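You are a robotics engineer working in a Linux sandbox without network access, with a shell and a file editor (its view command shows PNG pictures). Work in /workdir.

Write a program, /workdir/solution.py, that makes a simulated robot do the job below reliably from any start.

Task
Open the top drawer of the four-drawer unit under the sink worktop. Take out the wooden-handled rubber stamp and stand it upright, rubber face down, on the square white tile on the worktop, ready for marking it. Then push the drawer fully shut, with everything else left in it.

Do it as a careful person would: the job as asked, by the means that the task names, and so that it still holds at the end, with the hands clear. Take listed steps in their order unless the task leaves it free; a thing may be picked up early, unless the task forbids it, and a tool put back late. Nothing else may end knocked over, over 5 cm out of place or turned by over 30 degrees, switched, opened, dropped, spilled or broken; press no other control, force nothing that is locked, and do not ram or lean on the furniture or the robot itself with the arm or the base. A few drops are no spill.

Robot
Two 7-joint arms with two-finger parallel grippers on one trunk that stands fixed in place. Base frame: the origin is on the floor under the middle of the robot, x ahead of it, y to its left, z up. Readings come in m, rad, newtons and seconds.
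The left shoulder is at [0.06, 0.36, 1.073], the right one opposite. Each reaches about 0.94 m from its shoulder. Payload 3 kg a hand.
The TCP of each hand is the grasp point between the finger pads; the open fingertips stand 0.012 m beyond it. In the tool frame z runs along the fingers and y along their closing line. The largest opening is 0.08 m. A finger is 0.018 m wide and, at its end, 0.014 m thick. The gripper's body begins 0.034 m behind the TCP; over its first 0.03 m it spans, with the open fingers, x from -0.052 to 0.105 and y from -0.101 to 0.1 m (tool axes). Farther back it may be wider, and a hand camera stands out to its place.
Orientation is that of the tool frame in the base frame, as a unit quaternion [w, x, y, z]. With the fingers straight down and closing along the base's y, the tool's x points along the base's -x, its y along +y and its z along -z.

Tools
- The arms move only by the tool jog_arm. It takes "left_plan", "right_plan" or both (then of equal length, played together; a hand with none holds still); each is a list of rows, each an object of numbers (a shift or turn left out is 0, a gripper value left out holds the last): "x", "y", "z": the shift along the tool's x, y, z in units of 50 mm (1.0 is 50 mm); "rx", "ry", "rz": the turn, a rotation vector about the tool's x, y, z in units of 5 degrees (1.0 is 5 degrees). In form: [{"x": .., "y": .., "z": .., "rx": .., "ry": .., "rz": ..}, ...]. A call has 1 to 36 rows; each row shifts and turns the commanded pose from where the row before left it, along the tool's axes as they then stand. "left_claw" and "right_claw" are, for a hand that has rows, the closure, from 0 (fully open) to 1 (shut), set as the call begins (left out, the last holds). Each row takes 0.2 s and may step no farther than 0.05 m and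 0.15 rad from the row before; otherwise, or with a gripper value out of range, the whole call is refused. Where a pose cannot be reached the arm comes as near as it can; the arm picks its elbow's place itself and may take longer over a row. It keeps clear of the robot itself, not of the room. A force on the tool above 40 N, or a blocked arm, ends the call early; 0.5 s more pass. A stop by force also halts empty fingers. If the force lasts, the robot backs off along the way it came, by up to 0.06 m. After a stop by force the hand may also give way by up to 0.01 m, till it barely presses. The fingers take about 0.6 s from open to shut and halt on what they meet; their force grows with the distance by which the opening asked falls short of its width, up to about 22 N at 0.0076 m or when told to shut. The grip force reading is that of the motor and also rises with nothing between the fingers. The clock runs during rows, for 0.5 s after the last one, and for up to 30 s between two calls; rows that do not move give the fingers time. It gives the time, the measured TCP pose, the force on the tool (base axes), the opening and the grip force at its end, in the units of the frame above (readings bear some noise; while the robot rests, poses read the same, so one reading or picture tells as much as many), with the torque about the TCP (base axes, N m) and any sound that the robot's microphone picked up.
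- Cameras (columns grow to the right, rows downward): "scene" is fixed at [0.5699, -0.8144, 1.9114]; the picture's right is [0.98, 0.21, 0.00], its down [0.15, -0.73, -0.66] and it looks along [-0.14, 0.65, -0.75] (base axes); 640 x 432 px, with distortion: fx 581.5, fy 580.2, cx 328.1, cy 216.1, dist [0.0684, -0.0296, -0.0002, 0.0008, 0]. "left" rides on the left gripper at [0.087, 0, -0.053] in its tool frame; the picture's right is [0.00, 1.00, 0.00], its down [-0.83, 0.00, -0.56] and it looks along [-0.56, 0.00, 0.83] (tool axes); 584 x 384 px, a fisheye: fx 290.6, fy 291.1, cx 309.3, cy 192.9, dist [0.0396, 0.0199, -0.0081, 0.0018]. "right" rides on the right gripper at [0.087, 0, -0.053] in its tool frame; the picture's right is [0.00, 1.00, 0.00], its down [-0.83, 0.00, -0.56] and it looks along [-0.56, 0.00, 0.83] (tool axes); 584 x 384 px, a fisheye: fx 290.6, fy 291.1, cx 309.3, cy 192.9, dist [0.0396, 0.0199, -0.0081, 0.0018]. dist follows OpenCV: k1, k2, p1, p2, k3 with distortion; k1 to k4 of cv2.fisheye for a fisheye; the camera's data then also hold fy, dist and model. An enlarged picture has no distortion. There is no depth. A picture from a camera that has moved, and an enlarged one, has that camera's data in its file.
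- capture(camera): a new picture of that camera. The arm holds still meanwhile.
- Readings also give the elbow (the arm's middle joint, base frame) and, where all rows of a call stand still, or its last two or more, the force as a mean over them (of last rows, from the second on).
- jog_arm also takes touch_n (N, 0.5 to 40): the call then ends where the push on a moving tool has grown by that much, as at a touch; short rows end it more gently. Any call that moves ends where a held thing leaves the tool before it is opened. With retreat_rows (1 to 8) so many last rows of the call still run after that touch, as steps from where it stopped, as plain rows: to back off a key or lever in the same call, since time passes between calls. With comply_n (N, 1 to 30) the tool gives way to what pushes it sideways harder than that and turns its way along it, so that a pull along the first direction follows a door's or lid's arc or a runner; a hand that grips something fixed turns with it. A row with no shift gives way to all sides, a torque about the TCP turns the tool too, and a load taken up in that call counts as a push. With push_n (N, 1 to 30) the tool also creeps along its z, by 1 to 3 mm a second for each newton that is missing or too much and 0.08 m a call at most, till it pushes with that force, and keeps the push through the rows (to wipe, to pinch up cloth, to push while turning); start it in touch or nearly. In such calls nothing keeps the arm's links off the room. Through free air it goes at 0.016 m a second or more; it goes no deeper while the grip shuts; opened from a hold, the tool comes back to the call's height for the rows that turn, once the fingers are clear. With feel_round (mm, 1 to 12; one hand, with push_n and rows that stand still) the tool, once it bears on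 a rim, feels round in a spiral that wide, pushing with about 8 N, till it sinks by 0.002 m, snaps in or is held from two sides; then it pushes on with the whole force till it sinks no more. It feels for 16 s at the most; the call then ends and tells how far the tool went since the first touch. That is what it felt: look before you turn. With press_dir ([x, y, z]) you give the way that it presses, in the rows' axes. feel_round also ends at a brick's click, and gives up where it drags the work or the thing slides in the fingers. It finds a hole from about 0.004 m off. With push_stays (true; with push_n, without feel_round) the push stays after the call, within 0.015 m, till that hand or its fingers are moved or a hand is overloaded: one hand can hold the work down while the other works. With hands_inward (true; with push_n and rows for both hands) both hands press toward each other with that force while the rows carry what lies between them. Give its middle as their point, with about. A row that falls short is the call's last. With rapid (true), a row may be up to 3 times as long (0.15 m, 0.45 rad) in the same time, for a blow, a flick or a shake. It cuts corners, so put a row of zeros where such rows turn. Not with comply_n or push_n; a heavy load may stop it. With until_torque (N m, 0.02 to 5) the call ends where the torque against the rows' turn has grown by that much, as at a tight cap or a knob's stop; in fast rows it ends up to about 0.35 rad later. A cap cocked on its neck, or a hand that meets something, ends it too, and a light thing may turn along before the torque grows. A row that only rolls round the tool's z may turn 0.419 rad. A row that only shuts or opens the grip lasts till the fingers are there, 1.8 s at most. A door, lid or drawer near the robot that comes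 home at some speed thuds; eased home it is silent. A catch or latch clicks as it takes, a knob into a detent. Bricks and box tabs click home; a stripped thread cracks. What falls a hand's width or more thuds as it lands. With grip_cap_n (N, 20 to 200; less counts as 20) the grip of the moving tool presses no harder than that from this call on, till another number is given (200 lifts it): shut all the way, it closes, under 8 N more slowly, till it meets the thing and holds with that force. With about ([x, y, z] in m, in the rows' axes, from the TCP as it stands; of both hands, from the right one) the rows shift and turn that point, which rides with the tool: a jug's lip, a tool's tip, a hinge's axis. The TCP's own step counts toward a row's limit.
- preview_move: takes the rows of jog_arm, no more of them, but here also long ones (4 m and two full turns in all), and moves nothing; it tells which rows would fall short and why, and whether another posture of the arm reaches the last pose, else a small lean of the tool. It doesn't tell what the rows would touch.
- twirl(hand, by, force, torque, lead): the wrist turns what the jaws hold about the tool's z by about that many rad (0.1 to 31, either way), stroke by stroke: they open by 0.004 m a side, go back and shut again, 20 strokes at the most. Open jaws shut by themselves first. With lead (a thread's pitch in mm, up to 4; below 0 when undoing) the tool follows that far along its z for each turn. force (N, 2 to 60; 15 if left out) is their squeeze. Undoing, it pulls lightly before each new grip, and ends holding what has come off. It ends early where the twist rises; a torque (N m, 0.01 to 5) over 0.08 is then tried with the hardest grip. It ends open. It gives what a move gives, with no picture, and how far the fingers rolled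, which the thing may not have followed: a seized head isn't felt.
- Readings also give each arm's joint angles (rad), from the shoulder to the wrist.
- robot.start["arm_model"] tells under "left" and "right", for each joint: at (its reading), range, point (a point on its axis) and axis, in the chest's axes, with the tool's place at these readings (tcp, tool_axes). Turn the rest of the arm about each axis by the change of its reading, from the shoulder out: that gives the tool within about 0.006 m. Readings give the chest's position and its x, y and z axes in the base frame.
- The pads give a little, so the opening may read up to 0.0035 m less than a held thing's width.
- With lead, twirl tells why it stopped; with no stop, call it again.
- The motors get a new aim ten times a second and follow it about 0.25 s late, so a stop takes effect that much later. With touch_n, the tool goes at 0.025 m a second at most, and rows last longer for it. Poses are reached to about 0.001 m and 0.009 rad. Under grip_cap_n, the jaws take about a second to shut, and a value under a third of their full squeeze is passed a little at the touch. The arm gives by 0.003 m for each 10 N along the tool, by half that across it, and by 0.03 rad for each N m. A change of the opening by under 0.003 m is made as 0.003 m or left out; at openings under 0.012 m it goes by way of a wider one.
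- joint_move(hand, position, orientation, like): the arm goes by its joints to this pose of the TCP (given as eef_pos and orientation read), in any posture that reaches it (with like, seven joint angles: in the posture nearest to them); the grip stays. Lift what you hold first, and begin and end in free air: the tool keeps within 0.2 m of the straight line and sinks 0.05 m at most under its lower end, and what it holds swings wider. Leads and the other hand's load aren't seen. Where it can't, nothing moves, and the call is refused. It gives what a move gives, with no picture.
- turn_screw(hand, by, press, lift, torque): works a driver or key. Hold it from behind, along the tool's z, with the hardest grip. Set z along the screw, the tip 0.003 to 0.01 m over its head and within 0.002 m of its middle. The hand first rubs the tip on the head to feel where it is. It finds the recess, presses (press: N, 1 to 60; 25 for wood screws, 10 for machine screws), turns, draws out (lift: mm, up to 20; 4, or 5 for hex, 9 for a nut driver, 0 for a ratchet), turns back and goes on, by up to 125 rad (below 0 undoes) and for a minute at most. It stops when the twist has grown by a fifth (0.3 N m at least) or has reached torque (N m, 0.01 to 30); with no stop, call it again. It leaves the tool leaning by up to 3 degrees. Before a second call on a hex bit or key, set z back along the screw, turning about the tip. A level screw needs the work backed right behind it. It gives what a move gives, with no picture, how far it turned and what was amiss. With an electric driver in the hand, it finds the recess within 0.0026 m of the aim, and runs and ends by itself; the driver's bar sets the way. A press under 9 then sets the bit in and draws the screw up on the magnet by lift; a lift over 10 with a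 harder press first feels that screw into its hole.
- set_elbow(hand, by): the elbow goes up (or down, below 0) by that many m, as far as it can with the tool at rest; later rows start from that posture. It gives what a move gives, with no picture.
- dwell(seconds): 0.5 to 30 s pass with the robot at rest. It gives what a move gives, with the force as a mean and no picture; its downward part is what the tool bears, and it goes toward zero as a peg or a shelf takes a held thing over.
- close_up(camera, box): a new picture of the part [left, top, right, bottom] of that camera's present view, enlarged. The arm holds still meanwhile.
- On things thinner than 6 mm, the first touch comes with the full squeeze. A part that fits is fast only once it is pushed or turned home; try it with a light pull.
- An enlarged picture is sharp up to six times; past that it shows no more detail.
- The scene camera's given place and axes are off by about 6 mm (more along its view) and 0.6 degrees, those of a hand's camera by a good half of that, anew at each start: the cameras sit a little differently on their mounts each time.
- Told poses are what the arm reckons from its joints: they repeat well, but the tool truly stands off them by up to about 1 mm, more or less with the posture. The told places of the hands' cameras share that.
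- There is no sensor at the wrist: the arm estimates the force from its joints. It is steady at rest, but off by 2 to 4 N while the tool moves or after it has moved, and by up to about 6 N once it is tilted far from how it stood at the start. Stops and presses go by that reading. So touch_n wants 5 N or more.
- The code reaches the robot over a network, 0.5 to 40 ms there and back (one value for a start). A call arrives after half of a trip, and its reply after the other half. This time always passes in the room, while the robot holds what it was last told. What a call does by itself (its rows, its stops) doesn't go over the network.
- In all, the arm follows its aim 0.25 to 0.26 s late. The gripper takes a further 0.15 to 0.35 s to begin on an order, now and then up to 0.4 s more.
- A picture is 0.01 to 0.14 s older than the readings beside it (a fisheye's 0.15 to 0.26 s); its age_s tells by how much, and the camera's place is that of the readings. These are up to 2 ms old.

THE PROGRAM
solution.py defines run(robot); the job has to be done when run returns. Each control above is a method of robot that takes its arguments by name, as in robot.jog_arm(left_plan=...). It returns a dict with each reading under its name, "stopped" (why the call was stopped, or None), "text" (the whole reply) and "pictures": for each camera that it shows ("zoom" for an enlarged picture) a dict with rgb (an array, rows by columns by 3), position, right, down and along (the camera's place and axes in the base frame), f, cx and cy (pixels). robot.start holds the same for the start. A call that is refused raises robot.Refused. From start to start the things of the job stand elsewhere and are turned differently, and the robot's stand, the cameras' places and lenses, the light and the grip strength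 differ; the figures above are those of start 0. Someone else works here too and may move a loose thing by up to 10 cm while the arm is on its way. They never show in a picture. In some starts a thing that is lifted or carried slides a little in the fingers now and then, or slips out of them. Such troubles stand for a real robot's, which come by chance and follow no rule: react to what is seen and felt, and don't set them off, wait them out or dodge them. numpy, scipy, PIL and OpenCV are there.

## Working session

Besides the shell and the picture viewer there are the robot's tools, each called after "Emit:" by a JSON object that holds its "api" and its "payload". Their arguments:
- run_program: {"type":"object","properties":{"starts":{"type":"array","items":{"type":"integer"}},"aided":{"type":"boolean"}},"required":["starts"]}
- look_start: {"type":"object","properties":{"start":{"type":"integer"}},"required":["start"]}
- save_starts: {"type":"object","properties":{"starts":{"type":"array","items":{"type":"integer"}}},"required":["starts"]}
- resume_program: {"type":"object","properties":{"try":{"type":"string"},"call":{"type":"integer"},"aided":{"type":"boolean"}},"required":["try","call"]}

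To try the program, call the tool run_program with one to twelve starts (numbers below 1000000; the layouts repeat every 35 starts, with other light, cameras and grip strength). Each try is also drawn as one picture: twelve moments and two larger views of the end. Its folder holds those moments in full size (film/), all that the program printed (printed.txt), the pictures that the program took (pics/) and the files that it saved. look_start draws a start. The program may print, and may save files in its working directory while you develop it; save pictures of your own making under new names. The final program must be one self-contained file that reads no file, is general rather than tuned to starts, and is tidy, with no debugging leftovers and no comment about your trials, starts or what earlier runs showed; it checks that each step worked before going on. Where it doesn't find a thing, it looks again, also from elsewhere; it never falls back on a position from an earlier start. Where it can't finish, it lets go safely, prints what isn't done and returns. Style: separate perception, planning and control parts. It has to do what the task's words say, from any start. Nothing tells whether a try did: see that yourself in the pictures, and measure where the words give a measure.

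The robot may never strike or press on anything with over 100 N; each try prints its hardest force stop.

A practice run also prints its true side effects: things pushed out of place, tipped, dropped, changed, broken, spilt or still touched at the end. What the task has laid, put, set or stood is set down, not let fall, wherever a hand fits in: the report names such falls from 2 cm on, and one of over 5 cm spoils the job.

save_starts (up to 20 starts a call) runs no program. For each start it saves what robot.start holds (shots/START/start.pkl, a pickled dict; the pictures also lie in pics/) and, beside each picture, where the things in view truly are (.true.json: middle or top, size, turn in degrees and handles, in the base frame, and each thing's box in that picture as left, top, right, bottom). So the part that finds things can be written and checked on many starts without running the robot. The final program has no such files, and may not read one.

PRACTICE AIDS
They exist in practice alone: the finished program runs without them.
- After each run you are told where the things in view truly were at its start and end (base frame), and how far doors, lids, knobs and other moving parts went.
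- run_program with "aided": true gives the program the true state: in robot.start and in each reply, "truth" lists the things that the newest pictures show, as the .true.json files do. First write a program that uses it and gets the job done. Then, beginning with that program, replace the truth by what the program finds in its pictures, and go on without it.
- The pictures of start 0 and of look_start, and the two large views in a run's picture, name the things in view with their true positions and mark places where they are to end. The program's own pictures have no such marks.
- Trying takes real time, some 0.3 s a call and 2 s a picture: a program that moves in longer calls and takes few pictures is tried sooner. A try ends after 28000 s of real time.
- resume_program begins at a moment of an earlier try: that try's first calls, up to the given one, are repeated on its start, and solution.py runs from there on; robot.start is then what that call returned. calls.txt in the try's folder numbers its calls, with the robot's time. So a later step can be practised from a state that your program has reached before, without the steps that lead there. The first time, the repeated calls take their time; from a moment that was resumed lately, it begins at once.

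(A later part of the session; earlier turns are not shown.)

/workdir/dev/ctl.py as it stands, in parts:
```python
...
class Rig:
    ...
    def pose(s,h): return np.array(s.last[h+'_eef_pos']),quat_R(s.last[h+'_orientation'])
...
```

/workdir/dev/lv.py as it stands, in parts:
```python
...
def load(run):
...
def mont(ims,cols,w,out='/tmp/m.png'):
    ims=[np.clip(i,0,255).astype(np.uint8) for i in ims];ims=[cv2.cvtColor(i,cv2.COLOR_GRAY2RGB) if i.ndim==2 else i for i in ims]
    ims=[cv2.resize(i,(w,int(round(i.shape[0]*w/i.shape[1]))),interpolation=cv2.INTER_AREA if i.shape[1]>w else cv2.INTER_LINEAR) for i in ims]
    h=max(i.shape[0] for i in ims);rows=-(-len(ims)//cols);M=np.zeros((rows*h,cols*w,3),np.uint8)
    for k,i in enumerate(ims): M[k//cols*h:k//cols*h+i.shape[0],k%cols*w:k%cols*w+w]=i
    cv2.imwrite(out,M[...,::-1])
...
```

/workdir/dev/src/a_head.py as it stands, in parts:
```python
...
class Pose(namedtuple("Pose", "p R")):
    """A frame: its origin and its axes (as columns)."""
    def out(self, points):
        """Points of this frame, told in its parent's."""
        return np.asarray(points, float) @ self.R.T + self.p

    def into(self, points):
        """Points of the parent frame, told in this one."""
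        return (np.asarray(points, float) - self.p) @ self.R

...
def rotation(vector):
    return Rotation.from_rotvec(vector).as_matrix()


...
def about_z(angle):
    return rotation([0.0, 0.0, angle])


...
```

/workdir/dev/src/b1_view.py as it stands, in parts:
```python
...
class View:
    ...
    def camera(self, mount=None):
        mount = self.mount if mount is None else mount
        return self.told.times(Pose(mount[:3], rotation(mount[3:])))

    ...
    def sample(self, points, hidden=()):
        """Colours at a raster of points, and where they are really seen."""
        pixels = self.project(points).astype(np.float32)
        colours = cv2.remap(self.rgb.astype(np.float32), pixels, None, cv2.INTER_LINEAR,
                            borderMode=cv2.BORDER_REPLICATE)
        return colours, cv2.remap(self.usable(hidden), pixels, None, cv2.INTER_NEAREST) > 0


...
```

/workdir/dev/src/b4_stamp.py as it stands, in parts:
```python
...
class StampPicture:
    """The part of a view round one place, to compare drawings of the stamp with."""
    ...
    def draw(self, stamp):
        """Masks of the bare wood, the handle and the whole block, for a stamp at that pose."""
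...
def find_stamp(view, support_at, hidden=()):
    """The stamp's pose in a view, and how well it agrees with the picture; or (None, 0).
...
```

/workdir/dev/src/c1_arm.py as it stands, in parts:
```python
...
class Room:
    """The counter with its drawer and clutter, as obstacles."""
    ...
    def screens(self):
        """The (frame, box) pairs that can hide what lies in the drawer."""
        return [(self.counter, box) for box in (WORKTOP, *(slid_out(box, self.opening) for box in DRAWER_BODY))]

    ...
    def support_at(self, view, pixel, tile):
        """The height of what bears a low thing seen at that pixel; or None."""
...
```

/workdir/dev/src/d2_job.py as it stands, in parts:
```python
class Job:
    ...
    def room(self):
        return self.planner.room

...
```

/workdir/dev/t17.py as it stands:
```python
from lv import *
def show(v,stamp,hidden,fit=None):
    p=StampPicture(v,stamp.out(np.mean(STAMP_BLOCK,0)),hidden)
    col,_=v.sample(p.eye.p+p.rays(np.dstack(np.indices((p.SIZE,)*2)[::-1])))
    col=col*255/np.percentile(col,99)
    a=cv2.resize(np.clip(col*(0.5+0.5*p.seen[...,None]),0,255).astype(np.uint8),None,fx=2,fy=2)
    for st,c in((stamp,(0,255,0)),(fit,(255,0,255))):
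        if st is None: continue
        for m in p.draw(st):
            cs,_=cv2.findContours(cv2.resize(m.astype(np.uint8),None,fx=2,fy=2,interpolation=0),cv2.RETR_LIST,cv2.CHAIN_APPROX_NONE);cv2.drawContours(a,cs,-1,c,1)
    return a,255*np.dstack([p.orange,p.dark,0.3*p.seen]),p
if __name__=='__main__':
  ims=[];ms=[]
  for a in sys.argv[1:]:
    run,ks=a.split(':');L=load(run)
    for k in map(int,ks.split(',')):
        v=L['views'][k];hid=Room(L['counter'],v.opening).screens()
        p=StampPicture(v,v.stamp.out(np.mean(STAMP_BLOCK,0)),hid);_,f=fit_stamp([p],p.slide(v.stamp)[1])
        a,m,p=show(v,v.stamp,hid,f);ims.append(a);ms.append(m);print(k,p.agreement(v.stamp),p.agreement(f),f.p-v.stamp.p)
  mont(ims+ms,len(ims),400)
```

Emit:
{"api": "run_program", "payload": {"starts": [0,2,3,4,5,6,8,13], "aided": true}}

```text
start 0: the program ran to its end; ended at 584 s after 328 calls; force stops 0; side effects: stamp tipped; stamp was dropped, not set down; rubber stamp was let fall 6 cm into its place; picture: runs/014_start0/film.png
truly, at the start (base frame, m): top worktop drawer middle [0.751, 0.276, 0.788], slid to 0.0 (shut 0.0, open 0.475); blank tile middle [0.697, 0.066, 0.913], turned -123.0 degrees; sponge middle [0.55, 0.296, 0.926]; water spray trigger middle [0.811, 0.5, 1.09], turned to -0.0 degrees (shut 0.0, open 20.0)
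truly, at the end (base frame, m): top worktop drawer middle [0.54, 0.064, 0.788], slid to 0.2987 (shut 0.0, open 0.475); rubber stamp middle [0.468, 0.017, 0.782], turned 83.0 degrees; blank tile middle [0.697, 0.066, 0.913], turned -123.0 degrees; tap spout middle [0.545, 0.799, 1.182], turned to 0.0 degrees (shut 0.0, open 60.0)
truly, parts that move: top worktop drawer slides from 0 (shut) to 475 (open) mm: 0 at the start, 0 to 298.7 on the way, 298.7 at the end; water spray trigger turns from 0 (shut) to 20 (open) degrees: -0 at the start, -0 to -0 on the way, -0 at the end; tap spout turns from 0 (shut) to 60 (open) degrees: 0 at the start, 0 to 0 on the way, 0 at the end; second worktop drawer slides from 0 (shut) to 475 (open) mm: 0 at the start, 0 to 0 on the way, 0 at the end; third worktop drawer slides from 0 (shut) to 475 (open) mm: 0 at the start, 0 to 0 on the way, 0 at the end
Setback: joint_move was refused: it found no way there; nothing moved.
Setback: the stamp slipped out of the fingers.
Setback: the stamp is no longer where it was seen.
Setback: no arm can slide the drawer.
Setback: the stamp is no longer where it was seen.
Setback: the stamp is no longer where it was seen.
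Setback: the stamp is no longer where it was seen.
Setback: no arm can slide the drawer.
Setback: no arm can slide the drawer.
Not done: stand the stamp on the tile; shut the drawer; see that the stamp still stands on the tile.

start 2: the program ran to its end; ended at 215 s after 121 calls; force stops 0; side effects: none; picture: runs/014_start2/film.png
truly, at the start (base frame, m): top worktop drawer middle [0.826, 0.063, 0.788], slid to 0.0 (shut 0.0, open 0.475); blank tile middle [0.751, -0.099, 0.913], turned 97.0 degrees; storage jar lid middle [0.898, -0.1, 1.004], turned -90.0 degrees; storage jar middle [0.898, -0.1, 0.96], turned -90.0 degrees; sponge middle [0.698, 0.22, 0.926]
truly, at the end (base frame, m): top worktop drawer middle [0.826, 0.063, 0.788], slid to 0.0 (shut 0.0, open 0.475); rubber stamp middle [0.75, -0.094, 0.954], turned -24.0 degrees; blank tile middle [0.751, -0.099, 0.913], turned 97.0 degrees
truly, parts that move: top worktop drawer slides from 0 (shut) to 475 (open) mm: 0 at the start, 0 to 297.2 on the way, 0 at the end; water spray trigger turns from 0 (shut) to 20 (open) degrees: -0 at the start, -0 to -0 on the way, -0 at the end; second worktop drawer slides from 0 (shut) to 475 (open) mm: 0 at the start, 0 to 0 on the way, 0 at the end; third worktop drawer slides from 0 (shut) to 475 (open) mm: 0 at the start, 0 to 0 on the way, 0 at the end
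The stamp stands on the tile and the drawer is shut.

start 3: the program ran to its end; ended at 193 s after 116 calls; force stops 0; side effects: none; picture: runs/014_start3/film.png
truly, at the start (base frame, m): top worktop drawer middle [0.826, -0.286, 0.788], slid to 0.0 (shut 0.0, open 0.475); blank tile middle [0.624, -0.308, 0.913], turned -85.0 degrees; sponge middle [0.698, -0.13, 0.926]
truly, at the end (base frame, m): top worktop drawer middle [0.826, -0.286, 0.788], slid to 0.0001 (shut 0.0, open 0.475); rubber stamp middle [0.622, -0.309, 0.954], turned 125.0 degrees; blank tile middle [0.624, -0.308, 0.913], turned -85.0 degrees
truly, parts that move: top worktop drawer slides from 0 (shut) to 475 (open) mm: 0 at the start, 0 to 269.2 on the way, 0.1 at the end; water spray trigger turns from 0 (shut) to 20 (open) degrees: -0 at the start, -0 to -0 on the way, -0 at the end; second worktop drawer slides from 0 (shut) to 475 (open) mm: 0 at the start, 0 to 0 on the way, 0 at the end; third worktop drawer slides from 0 (shut) to 475 (open) mm: 0 at the start, 0 to 0 on the way, 0 at the end
The stamp stands on the tile and the drawer is shut.

start 4: the program ran to its end; ended at 213 s after 121 calls; force stops 0; side effects: none; picture: runs/014_start4/film.png
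truly, at the start (base frame, m): top worktop drawer middle [0.876, 0.013, 0.788], slid to 0.0 (shut 0.0, open 0.475); blank tile middle [0.823, -0.145, 0.913], turned -64.0 degrees; sponge middle [0.748, 0.17, 0.926]; storage jar lid middle [0.948, -0.15, 1.004], turned -90.0 degrees; storage jar middle [0.948, -0.15, 0.96], turned -90.0 degrees
truly, at the end (base frame, m): top worktop drawer middle [0.876, 0.013, 0.788], slid to 0.0 (shut 0.0, open 0.475); rubber stamp middle [0.821, -0.144, 0.954], turned 178.0 degrees; blank tile middle [0.823, -0.145, 0.913], turned -64.0 degrees
truly, parts that move: top worktop drawer slides from 0 (shut) to 475 (open) mm: 0 at the start, 0 to 302.6 on the way, 0 at the end; water spray trigger turns from 0 (shut) to 20 (open) degrees: -0 at the start, -0 to -0 on the way, -0 at the end; second worktop drawer slides from 0 (shut) to 475 (open) mm: 0 at the start, 0 to 0 on the way, 0 at the end; third worktop drawer slides from 0 (shut) to 475 (open) mm: 0 at the start, 0 to 0 on the way, 0 at the end
The stamp stands on the tile and the drawer is shut.

start 5: the program ran to its end; ended at 209 s after 119 calls; force stops 0; side effects: none; picture: runs/014_start5/film.png
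truly, at the start (base frame, m): top worktop drawer middle [0.771, -0.256, 0.788], slid to 0.0 (shut 0.0, open 0.475); blank tile middle [0.799, -0.252, 0.913], turned -175.0 degrees; storage jar lid middle [0.706, -0.423, 1.004], turned -135.0 degrees; storage jar middle [0.706, -0.423, 0.96], turned -135.0 degrees; sponge middle [0.791, -0.055, 0.926]; water spray trigger middle [0.995, -0.316, 1.09], turned to -0.0 degrees (shut 0.0, open 20.0); kitchen roll middle [0.861, -0.55, 1.025], turned 135.0 degrees
truly, at the end (base frame, m): top worktop drawer middle [0.77, -0.256, 0.788], slid to 0.0003 (shut 0.0, open 0.475); rubber stamp middle [0.801, -0.252, 0.954], turned -21.0 degrees; blank tile middle [0.799, -0.252, 0.913], turned -175.0 degrees
truly, parts that move: top worktop drawer slides from 0 (shut) to 475 (open) mm: 0 at the start, 0 to 300 on the way, 0.3 at the end; water spray trigger turns from 0 (shut) to 20 (open) degrees: -0 at the start, -0 to -0 on the way, -0 at the end; second worktop drawer slides from 0 (shut) to 475 (open) mm: 0 at the start, 0 to 0 on the way, 0 at the end; third worktop drawer slides from 0 (shut) to 475 (open) mm: 0 at the start, 0 to 0 on the way, 0 at the end
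The stamp stands on the tile and the drawer is shut.

start 6: the program ran to its end; ended at 202 s after 116 calls; force stops 0; side effects: none; picture: runs/014_start6/film.png
truly, at the start (base frame, m): top worktop drawer middle [0.776, 0.013, 0.788], slid to 0.0 (shut 0.0, open 0.475); blank tile middle [0.886, 0.07, 0.913], turned -97.0 degrees; sponge middle [0.648, 0.17, 0.926]; storage jar lid middle [0.848, -0.15, 1.004], turned -90.0 degrees; storage jar middle [0.848, -0.15, 0.96], turned -90.0 degrees; water spray trigger middle [0.977, 0.13, 1.09], turned to -0.0 degrees (shut 0.0, open 20.0); water spray middle [1.008, 0.13, 1.022], turned 0.0 degrees
truly, at the end (base frame, m): top worktop drawer middle [0.776, 0.013, 0.788], slid to 0.0 (shut 0.0, open 0.475); rubber stamp middle [0.882, 0.069, 0.954], turned 107.0 degrees; blank tile middle [0.886, 0.07, 0.913], turned -97.0 degrees
truly, parts that move: top worktop drawer slides from 0 (shut) to 475 (open) mm: 0 at the start, 0 to 302.9 on the way, 0 at the end; water spray trigger turns from 0 (shut) to 20 (open) degrees: -0 at the start, -0 to -0 on the way, -0 at the end; second worktop drawer slides from 0 (shut) to 475 (open) mm: 0 at the start, 0 to 0 on the way, 0 at the end; third worktop drawer slides from 0 (shut) to 475 (open) mm: 0 at the start, 0 to 0 on the way, 0 at the end; tap lever turns from 0 (shut) to 40 (open) degrees: -0 at the start, -0 to -0 on the way, -0 at the end
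The stamp stands on the tile and the drawer is shut.

start 8: the program ran to its end; ended at 207 s after 117 calls; force stops 0; side effects: none; picture: runs/014_start8/film.png
truly, at the start (base frame, m): top worktop drawer middle [0.826, -0.037, 0.788], slid to 0.0 (shut 0.0, open 0.475); blank tile middle [0.892, -0.035, 0.913], turned 122.0 degrees; sponge middle [0.698, 0.12, 0.926]; storage jar lid middle [0.898, -0.2, 1.004], turned -90.0 degrees; storage jar middle [0.898, -0.2, 0.96], turned -90.0 degrees; water spray trigger middle [1.027, 0.08, 1.09], turned to -0.0 degrees (shut 0.0, open 20.0)
truly, at the end (base frame, m): top worktop drawer middle [0.826, -0.037, 0.788], slid to 0.0 (shut 0.0, open 0.475); rubber stamp middle [0.899, -0.031, 0.954], turned -65.0 degrees; blank tile middle [0.892, -0.035, 0.913], turned 122.0 degrees
truly, parts that move: top worktop drawer slides from 0 (shut) to 475 (open) mm: 0 at the start, 0 to 302.3 on the way, 0 at the end; water spray trigger turns from 0 (shut) to 20 (open) degrees: -0 at the start, -0 to -0 on the way, -0 at the end; second worktop drawer slides from 0 (shut) to 475 (open) mm: 0 at the start, 0 to 0 on the way, 0 at the end; third worktop drawer slides from 0 (shut) to 475 (open) mm: 0 at the start, 0 to 0 on the way, 0 at the end
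The stamp stands on the tile and the drawer is shut.

start 13: the program ran to its end; ended at 200 s after 116 calls; force stops 0; side effects: none; picture: runs/014_start13/film.png
truly, at the start (base frame, m): top worktop drawer middle [0.826, -0.036, 0.788], slid to 0.0 (shut 0.0, open 0.475); blank tile middle [0.869, -0.056, 0.913], turned -37.0 degrees; sponge middle [0.698, 0.12, 0.926]; storage jar lid middle [0.898, -0.2, 1.004], turned -90.0 degrees; storage jar middle [0.898, -0.2, 0.96], turned -90.0 degrees
truly, at the end (base frame, m): top worktop drawer middle [0.826, -0.036, 0.788], slid to 0.0 (shut 0.0, open 0.475); rubber stamp middle [0.867, -0.055, 0.954], turned 177.0 degrees; blank tile middle [0.869, -0.056, 0.913], turned -37.0 degrees
truly, parts that move: top worktop drawer slides from 0 (shut) to 475 (open) mm: 0 at the start, 0 to 300.8 on the way, 0 at the end; water spray trigger turns from 0 (shut) to 20 (open) degrees: -0 at the start, -0 to -0 on the way, -0 at the end; second worktop drawer slides from 0 (shut) to 475 (open) mm: 0 at the start, 0 to 0 on the way, 0 at the end; third worktop drawer slides from 0 (shut) to 475 (open) mm: 0 at the start, 0 to 0 on the way, 0 at the end
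The stamp stands on the tile and the drawer is shut.
```

```bash
cd /workdir/dev; cat > tr.sh <<'E'
#!/bin/bash
# tr.sh run from to
sed 's/stand_stamp\///; s/move_stamp\///; s/slide_drawer\///; s/\/views_of//; s/ base \[[^]]*\]//; s/; the commanded pose.*//' /workdir/runs/$1/trace.txt | tr -s ' ' | awk -v a=$2 -v b=$3 '/^[0-9]/{n=$1} n>=a&&n<=b' | cut -c1-${4:-190}
E
chmod +x tr.sh; ./tr.sh 014_start0 44 95; grep -n REFUSED ../runs/014_start0/trace.txt; python3 - <<'E'
import pickle,glob,cv2,numpy as np
for f in sorted(glob.glob('/workdir/runs/014_*/age.pkl')):
    a,b=pickle.load(open(f,'rb'))
    A,B=[cv2.cvtColor(np.asarray(x['rgb']),cv2.COLOR_RGB2GRAY) for x in (a,b)]
    fl=cv2.calcOpticalFlowFarneback(A,B,None,0.5,3,25,5,7,1.5,0);g=np.hypot(*np.gradient(cv2.GaussianBlur(A.astype('f'),(0,0),1)))>6
    print(f[14:26],a.get('age_s'),np.percentile(np.linalg.norm(fl,axis=2)[g],[50,90]).round(2),np.round(np.array(a['position'])-b['position'],4))
E
```

```text
44 66 jog_arm l open_drawer/slide_drawer [-0.325 -0.045 0.943] g0.0378 F [1. 1.3 0. ] 
REFUSED joint_move open_drawer/measure_opening/aim/go/park/travel joint_move was refused: it found no way there; nothing moved
45 70 joint_move l open_drawer/measure_opening/aim/go/park/travel [0.145 0.551 1.293] g0.0378 F [-0. 0.4 0.1] 
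46 73 joint_move r open_drawer/measure_opening/aim/go/travel [-0.284 -0. 1.075] g0.0800 F [ 0.4 -0.5 1.1] 
48 74 close_up r open_drawer/measure_opening [-0.284 0. 1.075] g0.0800 F [ 0.3 -0.4 1.2] view 9
 find_opening 0.3013 0.19623797
49 77 joint_move r locate_stamp/aim/go/park/travel [-0.694 -0.297 1.293] g0.0800 F [-0.4 -0.5 0.6] 
50 79 joint_move l locate_stamp/aim/go/travel [-0.103 0.004 1.052] g0.0378 F [-1.7 -0.7 -0.1] 
51 81 jog_arm l locate_stamp [-0.103 0.004 1.052] g0.0800 F [-1.8 -0.7 -0.1] 
53 82 close_up l locate_stamp [-0.103 0.004 1.052] g0.0800 F [-1.8 -0.7 -0.2] view 10
 find_stamp [-0.172 0.087 0.767] yaw 79.3 up 1.00 0.89 
54 84 joint_move l locate_stamp/aim/go/travel [-0.102 -0.005 1.052] g0.0800 F [-0.8 -0.4 0.8] 
56 85 close_up l locate_stamp [-0.102 -0.005 1.052] g0.0800 F [-0.3 0.1 1.5] view 11
 find_stamp [-0.171 0.086 0.767] yaw 81.5 up 1.00 0.89 
 reconcile [-0.171 0.086 0.767] yaw 79.3 up 1.00 
57 102 joint_move l go/travel [-0.172 0.086 1.036] g0.0800 F [-0.4 -0.1 -1.8] 
58 102 preview_move l move_stamp [-0.172 0.086 1.036] g0.0800 F [-0.4 -0.1 -1.8] ok
 pick left (0.0, 0.0) 0.09 room 15.9
59 103 jog_arm l take_stamp [-0.171 0.086 0.903] g0.0800 F [-1.1 1.3 0.4] 
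61 106 close_up l take_stamp [-0.171 0.086 0.903] g0.0800 F [-0.9 1.1 0.1] view 12
 check_stamp [-0.173 0.087 0.767] yaw 79.3 up 1.00 
62 107 jog_arm l take_stamp [-0.171 0.086 0.903] g0.0382 F [-0.8 1.1 0.1] 
63 108 jog_arm l take_stamp [-0.172 0.086 0.868] g0.0382 F [-0.6 0.1 1.5] 
64 111 jog_arm l take_stamp [-0.173 0.087 0.833] g0.0382 F [-0.1 0.2 0.3] 
65 112 jog_arm l take_stamp [-0.173 0.087 0.833] g0.0258 F [-0.1 0.8 1. ] 
66 114 jog_arm l take_stamp [-0.173 0.086 0.905] g0.0000 F [-0.1 -1.1 0.5] stopped in row 6 (left hand): the held thing left the tool
67 115 jog_arm l deliver/let_go [-0.173 0.086 0.905] g0.0380 F [-0.1 -1.1 0.6] 
68 117 jog_arm l deliver/let_go [-0.173 0.086 0.935] g0.0380 F [ 0.2 -0.5 -0.3] 
69 118 jog_arm l deliver/let_go [-0.173 0.086 1.032] g0.0380 F [ 0.2 0.6 -1. ] 
70 123 joint_move l locate_stamp/aim/go/travel [-0.102 0.004 1.052] g0.0380 F [-1.8 0.9 0. ] 
71 124 jog_arm l locate_stamp [-0.102 0.004 1.052] g0.0798 F [-1.6 1.3 0.1] 
73 125 close_up l locate_stamp [-0.102 0.004 1.052] g0.0798 F [-1.6 1.3 0.1] view 13
 find_stamp [-0.163 0.036 0.797] yaw -0.9 up 0.00 0.59 
74 127 joint_move l locate_stamp/aim/go/travel [-0.103 -0.005 1.052] g0.0798 F [-0.7 -1. 0.4] 
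76 128 close_up l locate_stamp [-0.103 -0.005 1.051] g0.0798 F [-0.8 -0.4 0.5] view 14
 find_stamp [-0.164 0.037 0.797] yaw -0.5 up 0.00 0.57 
77 131 joint_move l locate_stamp/aim/go/travel [ 0.113 -0.032 1.164] g0.0798 F [-1.2 0.1 0.1] 
79 132 close_up l locate_stamp [ 0.113 -0.032 1.164] g0.0798 F [-1.3 -0. 0. ] view 15
 find_stamp [0.11 0.066 0.94 ] yaw 169.6 up 0.00 0.54 
80 134 joint_move l locate_stamp/aim/go/travel [0.113 0.032 1.163] g0.0798 F [-0.1 -0.4 0.1] 
82 135 close_up l locate_stamp [0.113 0.032 1.163] g0.0798 F [-0.1 0.2 0.1] view 16
 find_stamp [0.063 0.123 0.925] yaw 99.8 up 0.00 0.31 
83 138 joint_move l locate_stamp/aim/go/travel [-0.107 0.011 1.052] g0.0798 F [-0.6 -0.1 1.1] 
85 139 close_up l locate_stamp [-0.106 0.01 1.052] g0.0798 F [-0.4 -0.1 1. ] view 17
 find_stamp [-0.157 0.04 0.797] yaw -9.6 up 0.00 0.53 
86 142 joint_move l locate_stamp/aim/go/travel [-0.107 -0.01 1.052] g0.0798 F [-1.5 -1.4 -1.4] 
88 143 close_up l locate_stamp [-0.107 -0.011 1.052] g0.0798 F [-1.5 -1.4 -1.3] view 18
 find_stamp [-0.161 0.039 0.797] yaw -3.7 up 0.00 0.61 
89 147 joint_move l locate_stamp/aim/go/park/travel [0.146 0.549 1.293] g0.0798 F [-0.1 0.2 -0.2] 
90 150 joint_move r locate_stamp/aim/go/travel [-0.1 0.006 1.051] g0.0800 F [ 0.6 -0.4 0.7] 
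92 151 close_up r locate_stamp [-0.1 0.005 1.052] g0.0800 F [1.1 0.4 0. ] view 19
 find_stamp [-0.16 0.036 0.797] yaw -4.6 up 0.00 0.57 
93 154 joint_move r locate_stamp/aim/go/travel [-0.101 -0.004 1.052] g0.0800 F [ 1. -0.7 0.3] 
95 155 close_up r locate_stamp [-0.101 -0.004 1.053] g0.0800 F [ 0.9 -0.7 0.4] view 20
 find_stamp [-0.162 0.037 0.797] yaw -2.2 up 0.00 0.58 
42:REFUSED joint_move open_drawer/measure_opening/views_of/aim/go/park/travel joint_move was refused: it found no way there; nothing moved
014_start0/a 0.2 [1.65 2.84] [0.     0.0001 0.    ]
014_start13/ 0.168 [0.61 1.35] [-0.0001 -0.0001  0.0002]
014_start2/a 0.207 [0.8  1.69] [ 0.0001  0.     -0.0001]
014_start3/a 0.211 [1.   2.45] [ 0.      0.0001 -0.0002]
014_start4/a 0.165 [0.93 2.06] [-0.0001  0.0001 -0.0004]
014_start5/a 0.23 [0.28 1.21] [-0.0001  0.0001  0.0001]
014_start6/a 0.2 [1.53 2.15] [ 0.0002 -0.0001 -0.0001]
014_start8/a 0.23 [1.   1.85] [ 0.0001 -0.0001 -0.0004]
```

View /workdir/runs/014_start0/film.png

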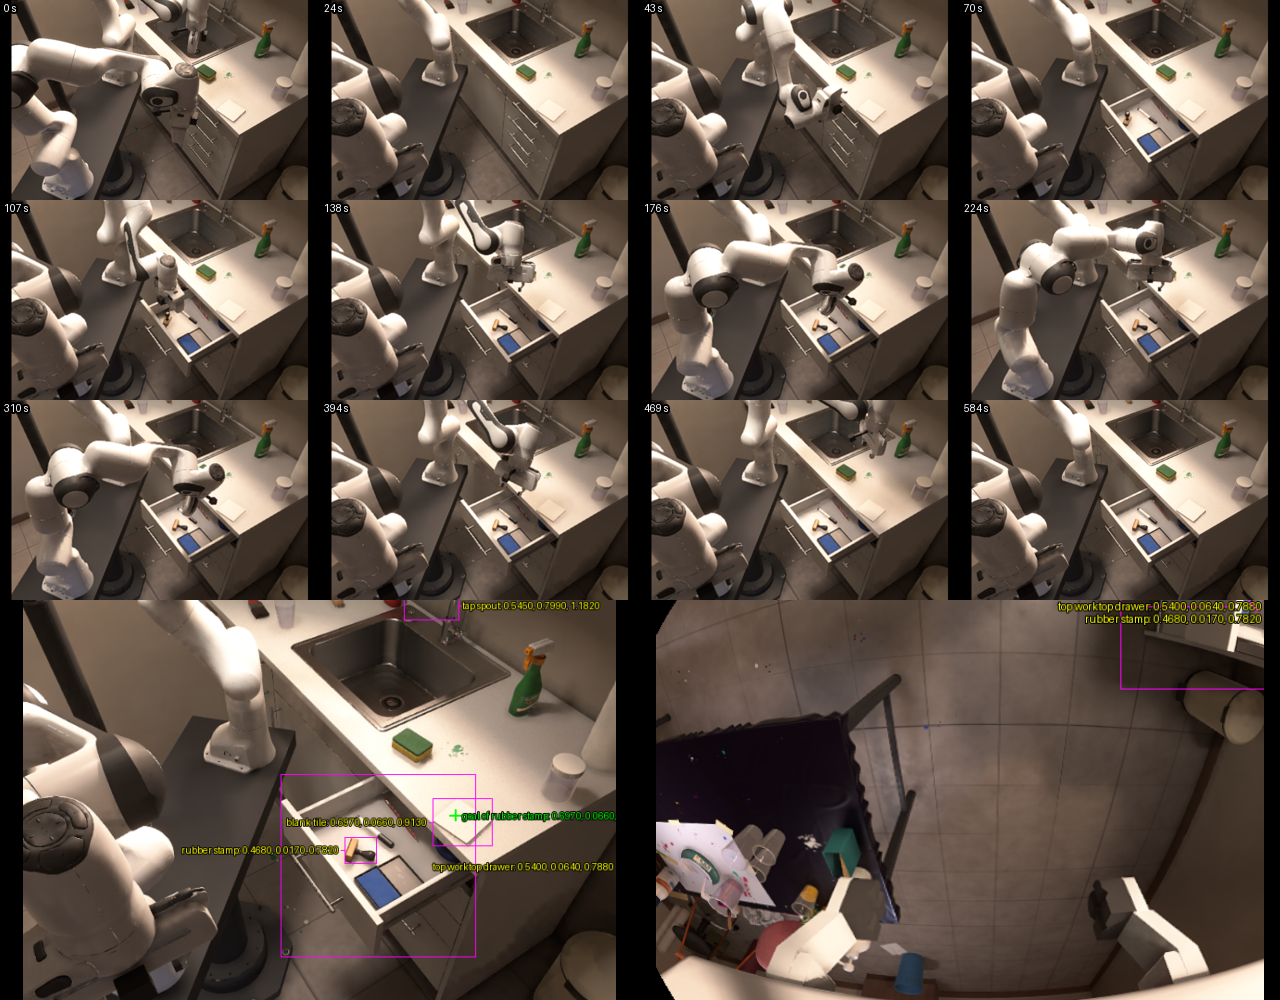

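```bash
cd /workdir/dev; cat > t18.py <<'E'
from t17 import *
ims=[];ms=[]
for a in sys.argv[1:]:
    run,ks=a.split(':');L=load(run)
    for k in map(int,ks.split(',')):
        v=L['views'][k];room=Room(L['counter'],v.opening);hid=room.screens()
        st,ag=find_stamp(v,lambda px:room.support_at(v,px,v.tile),hid)
        if st is None: print(k,'none');continue
        a,m,p=show(v,st,hid);ims.append(a);ms.append(m);print(k,ag,L['counter'].into(st.p),st.R[2],[(t['centre'],t['yaw'],t['tilt'],t['foot_top_z']) for t in v.truth or [] if t['name']=='rubber stamp'])
mont(ims+ms,len(ims),400)
E
python3 t18.py 014_start0:13,14,17,15
```

```text
13 0.5900031 [-0.1628  0.0356  0.797 ] [-1.  0.  0.] [([0.468, 0.017, 0.782], 83.0, 92, [0.766, 0.798])]
14 0.5721011 [-0.1638  0.0366  0.797 ] [-1.  0.  0.] [([0.468, 0.017, 0.782], 83.0, 92, [0.766, 0.798])]
17 0.5280499 [-0.1572  0.04    0.797 ] [-1.  0.  0.] [([0.468, 0.017, 0.782], 83.0, 92, [0.766, 0.798])]
15 0.54218894 [0.11   0.0662 0.94  ] [-1.  0.  0.] [([0.468, 0.017, 0.782], 83.0, 92, [0.766, 0.798])]
```

View /tmp/m.png

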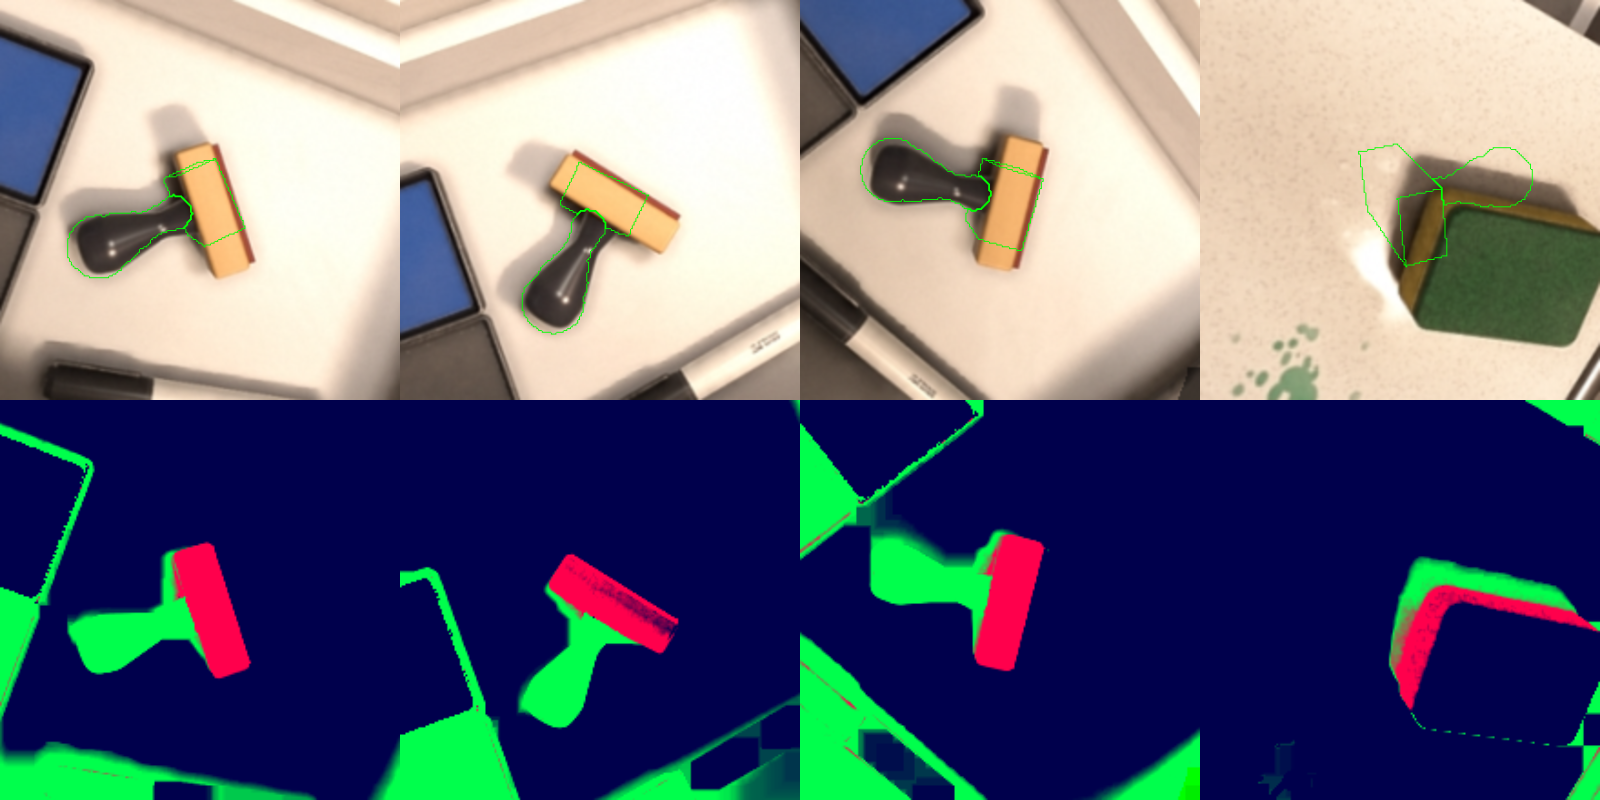

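```bash
cd /workdir/dev; cat > t19.py <<'E'
from lv import *
L=load('014_start0');ims=[]
ks=[k for k,v in enumerate(L['views']) if 'take_stamp' in v.who];print(ks)
def rect(v,origin,ux,uy,n=(500,500),res=0.0002):
    r,c=np.indices(n);P=origin+((c-250)*res)[...,None]*ux+((450-r)*res)[...,None]*uy
    col,_=v.sample(P);col=np.clip(col*255/np.percentile(col,99),0,255).astype(np.uint8)
    for k in range(0,500,25): col[k,::6]=(0,255,0);col[::6,k]=(0,255,0)
    for k in range(0,450,50): cv2.putText(col,str(k//5),(2,450-k),0,0.4,(0,0,255))
    return col
for k in (13,ks[1]):
    v=L['views'][k]
    hid=Room(L['counter'],v.opening).screens();c=np.array([0.468,0.017,0.782]);best=None
    p=StampPicture(v,c,hid)
    for yaw in np.radians(np.arange(0,360,10)):
        R=about_z(yaw)@rotation([np.pi/2,0,0]);st=Pose(c-R@[0,0,0.037],R)
        w,h,b=p.draw(st);sc=(b*(p.orange-.5)).sum()+(h*(p.dark-.5)).sum()
        if best is None or sc>best[0]: best=(sc,st,yaw)
    print(np.degrees(best[2]));R=about_z(np.radians(83 if abs(np.degrees(best[2])-83)<30 else 263))@rotation([np.pi/2,0,0]);st=Pose(c-R@[0,0,0.037],R)
    print(st.into(v.camera().p))
    ims.append(rect(v,st.p,st.R[:,0],st.R[:,2]))
L=load('013_start9');v=L['views'][18];st=v.stamp;print(st.into(v.camera().p));sg=np.sign(st.into(v.camera().p)[1])
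ims.append(rect(v,st.out([0,sg*0.015,0]),st.R[:,0],st.R[:,2]))
mont(ims,3,500)
E
python3 t19.py
```

```text
[12, 23, 44, 55, 66]
80.0
[-0.0275  0.3554  0.051 ]
80.0
[-0.0256  0.1026  0.1646]
[ 0.0447 -0.0869  0.1913]
```

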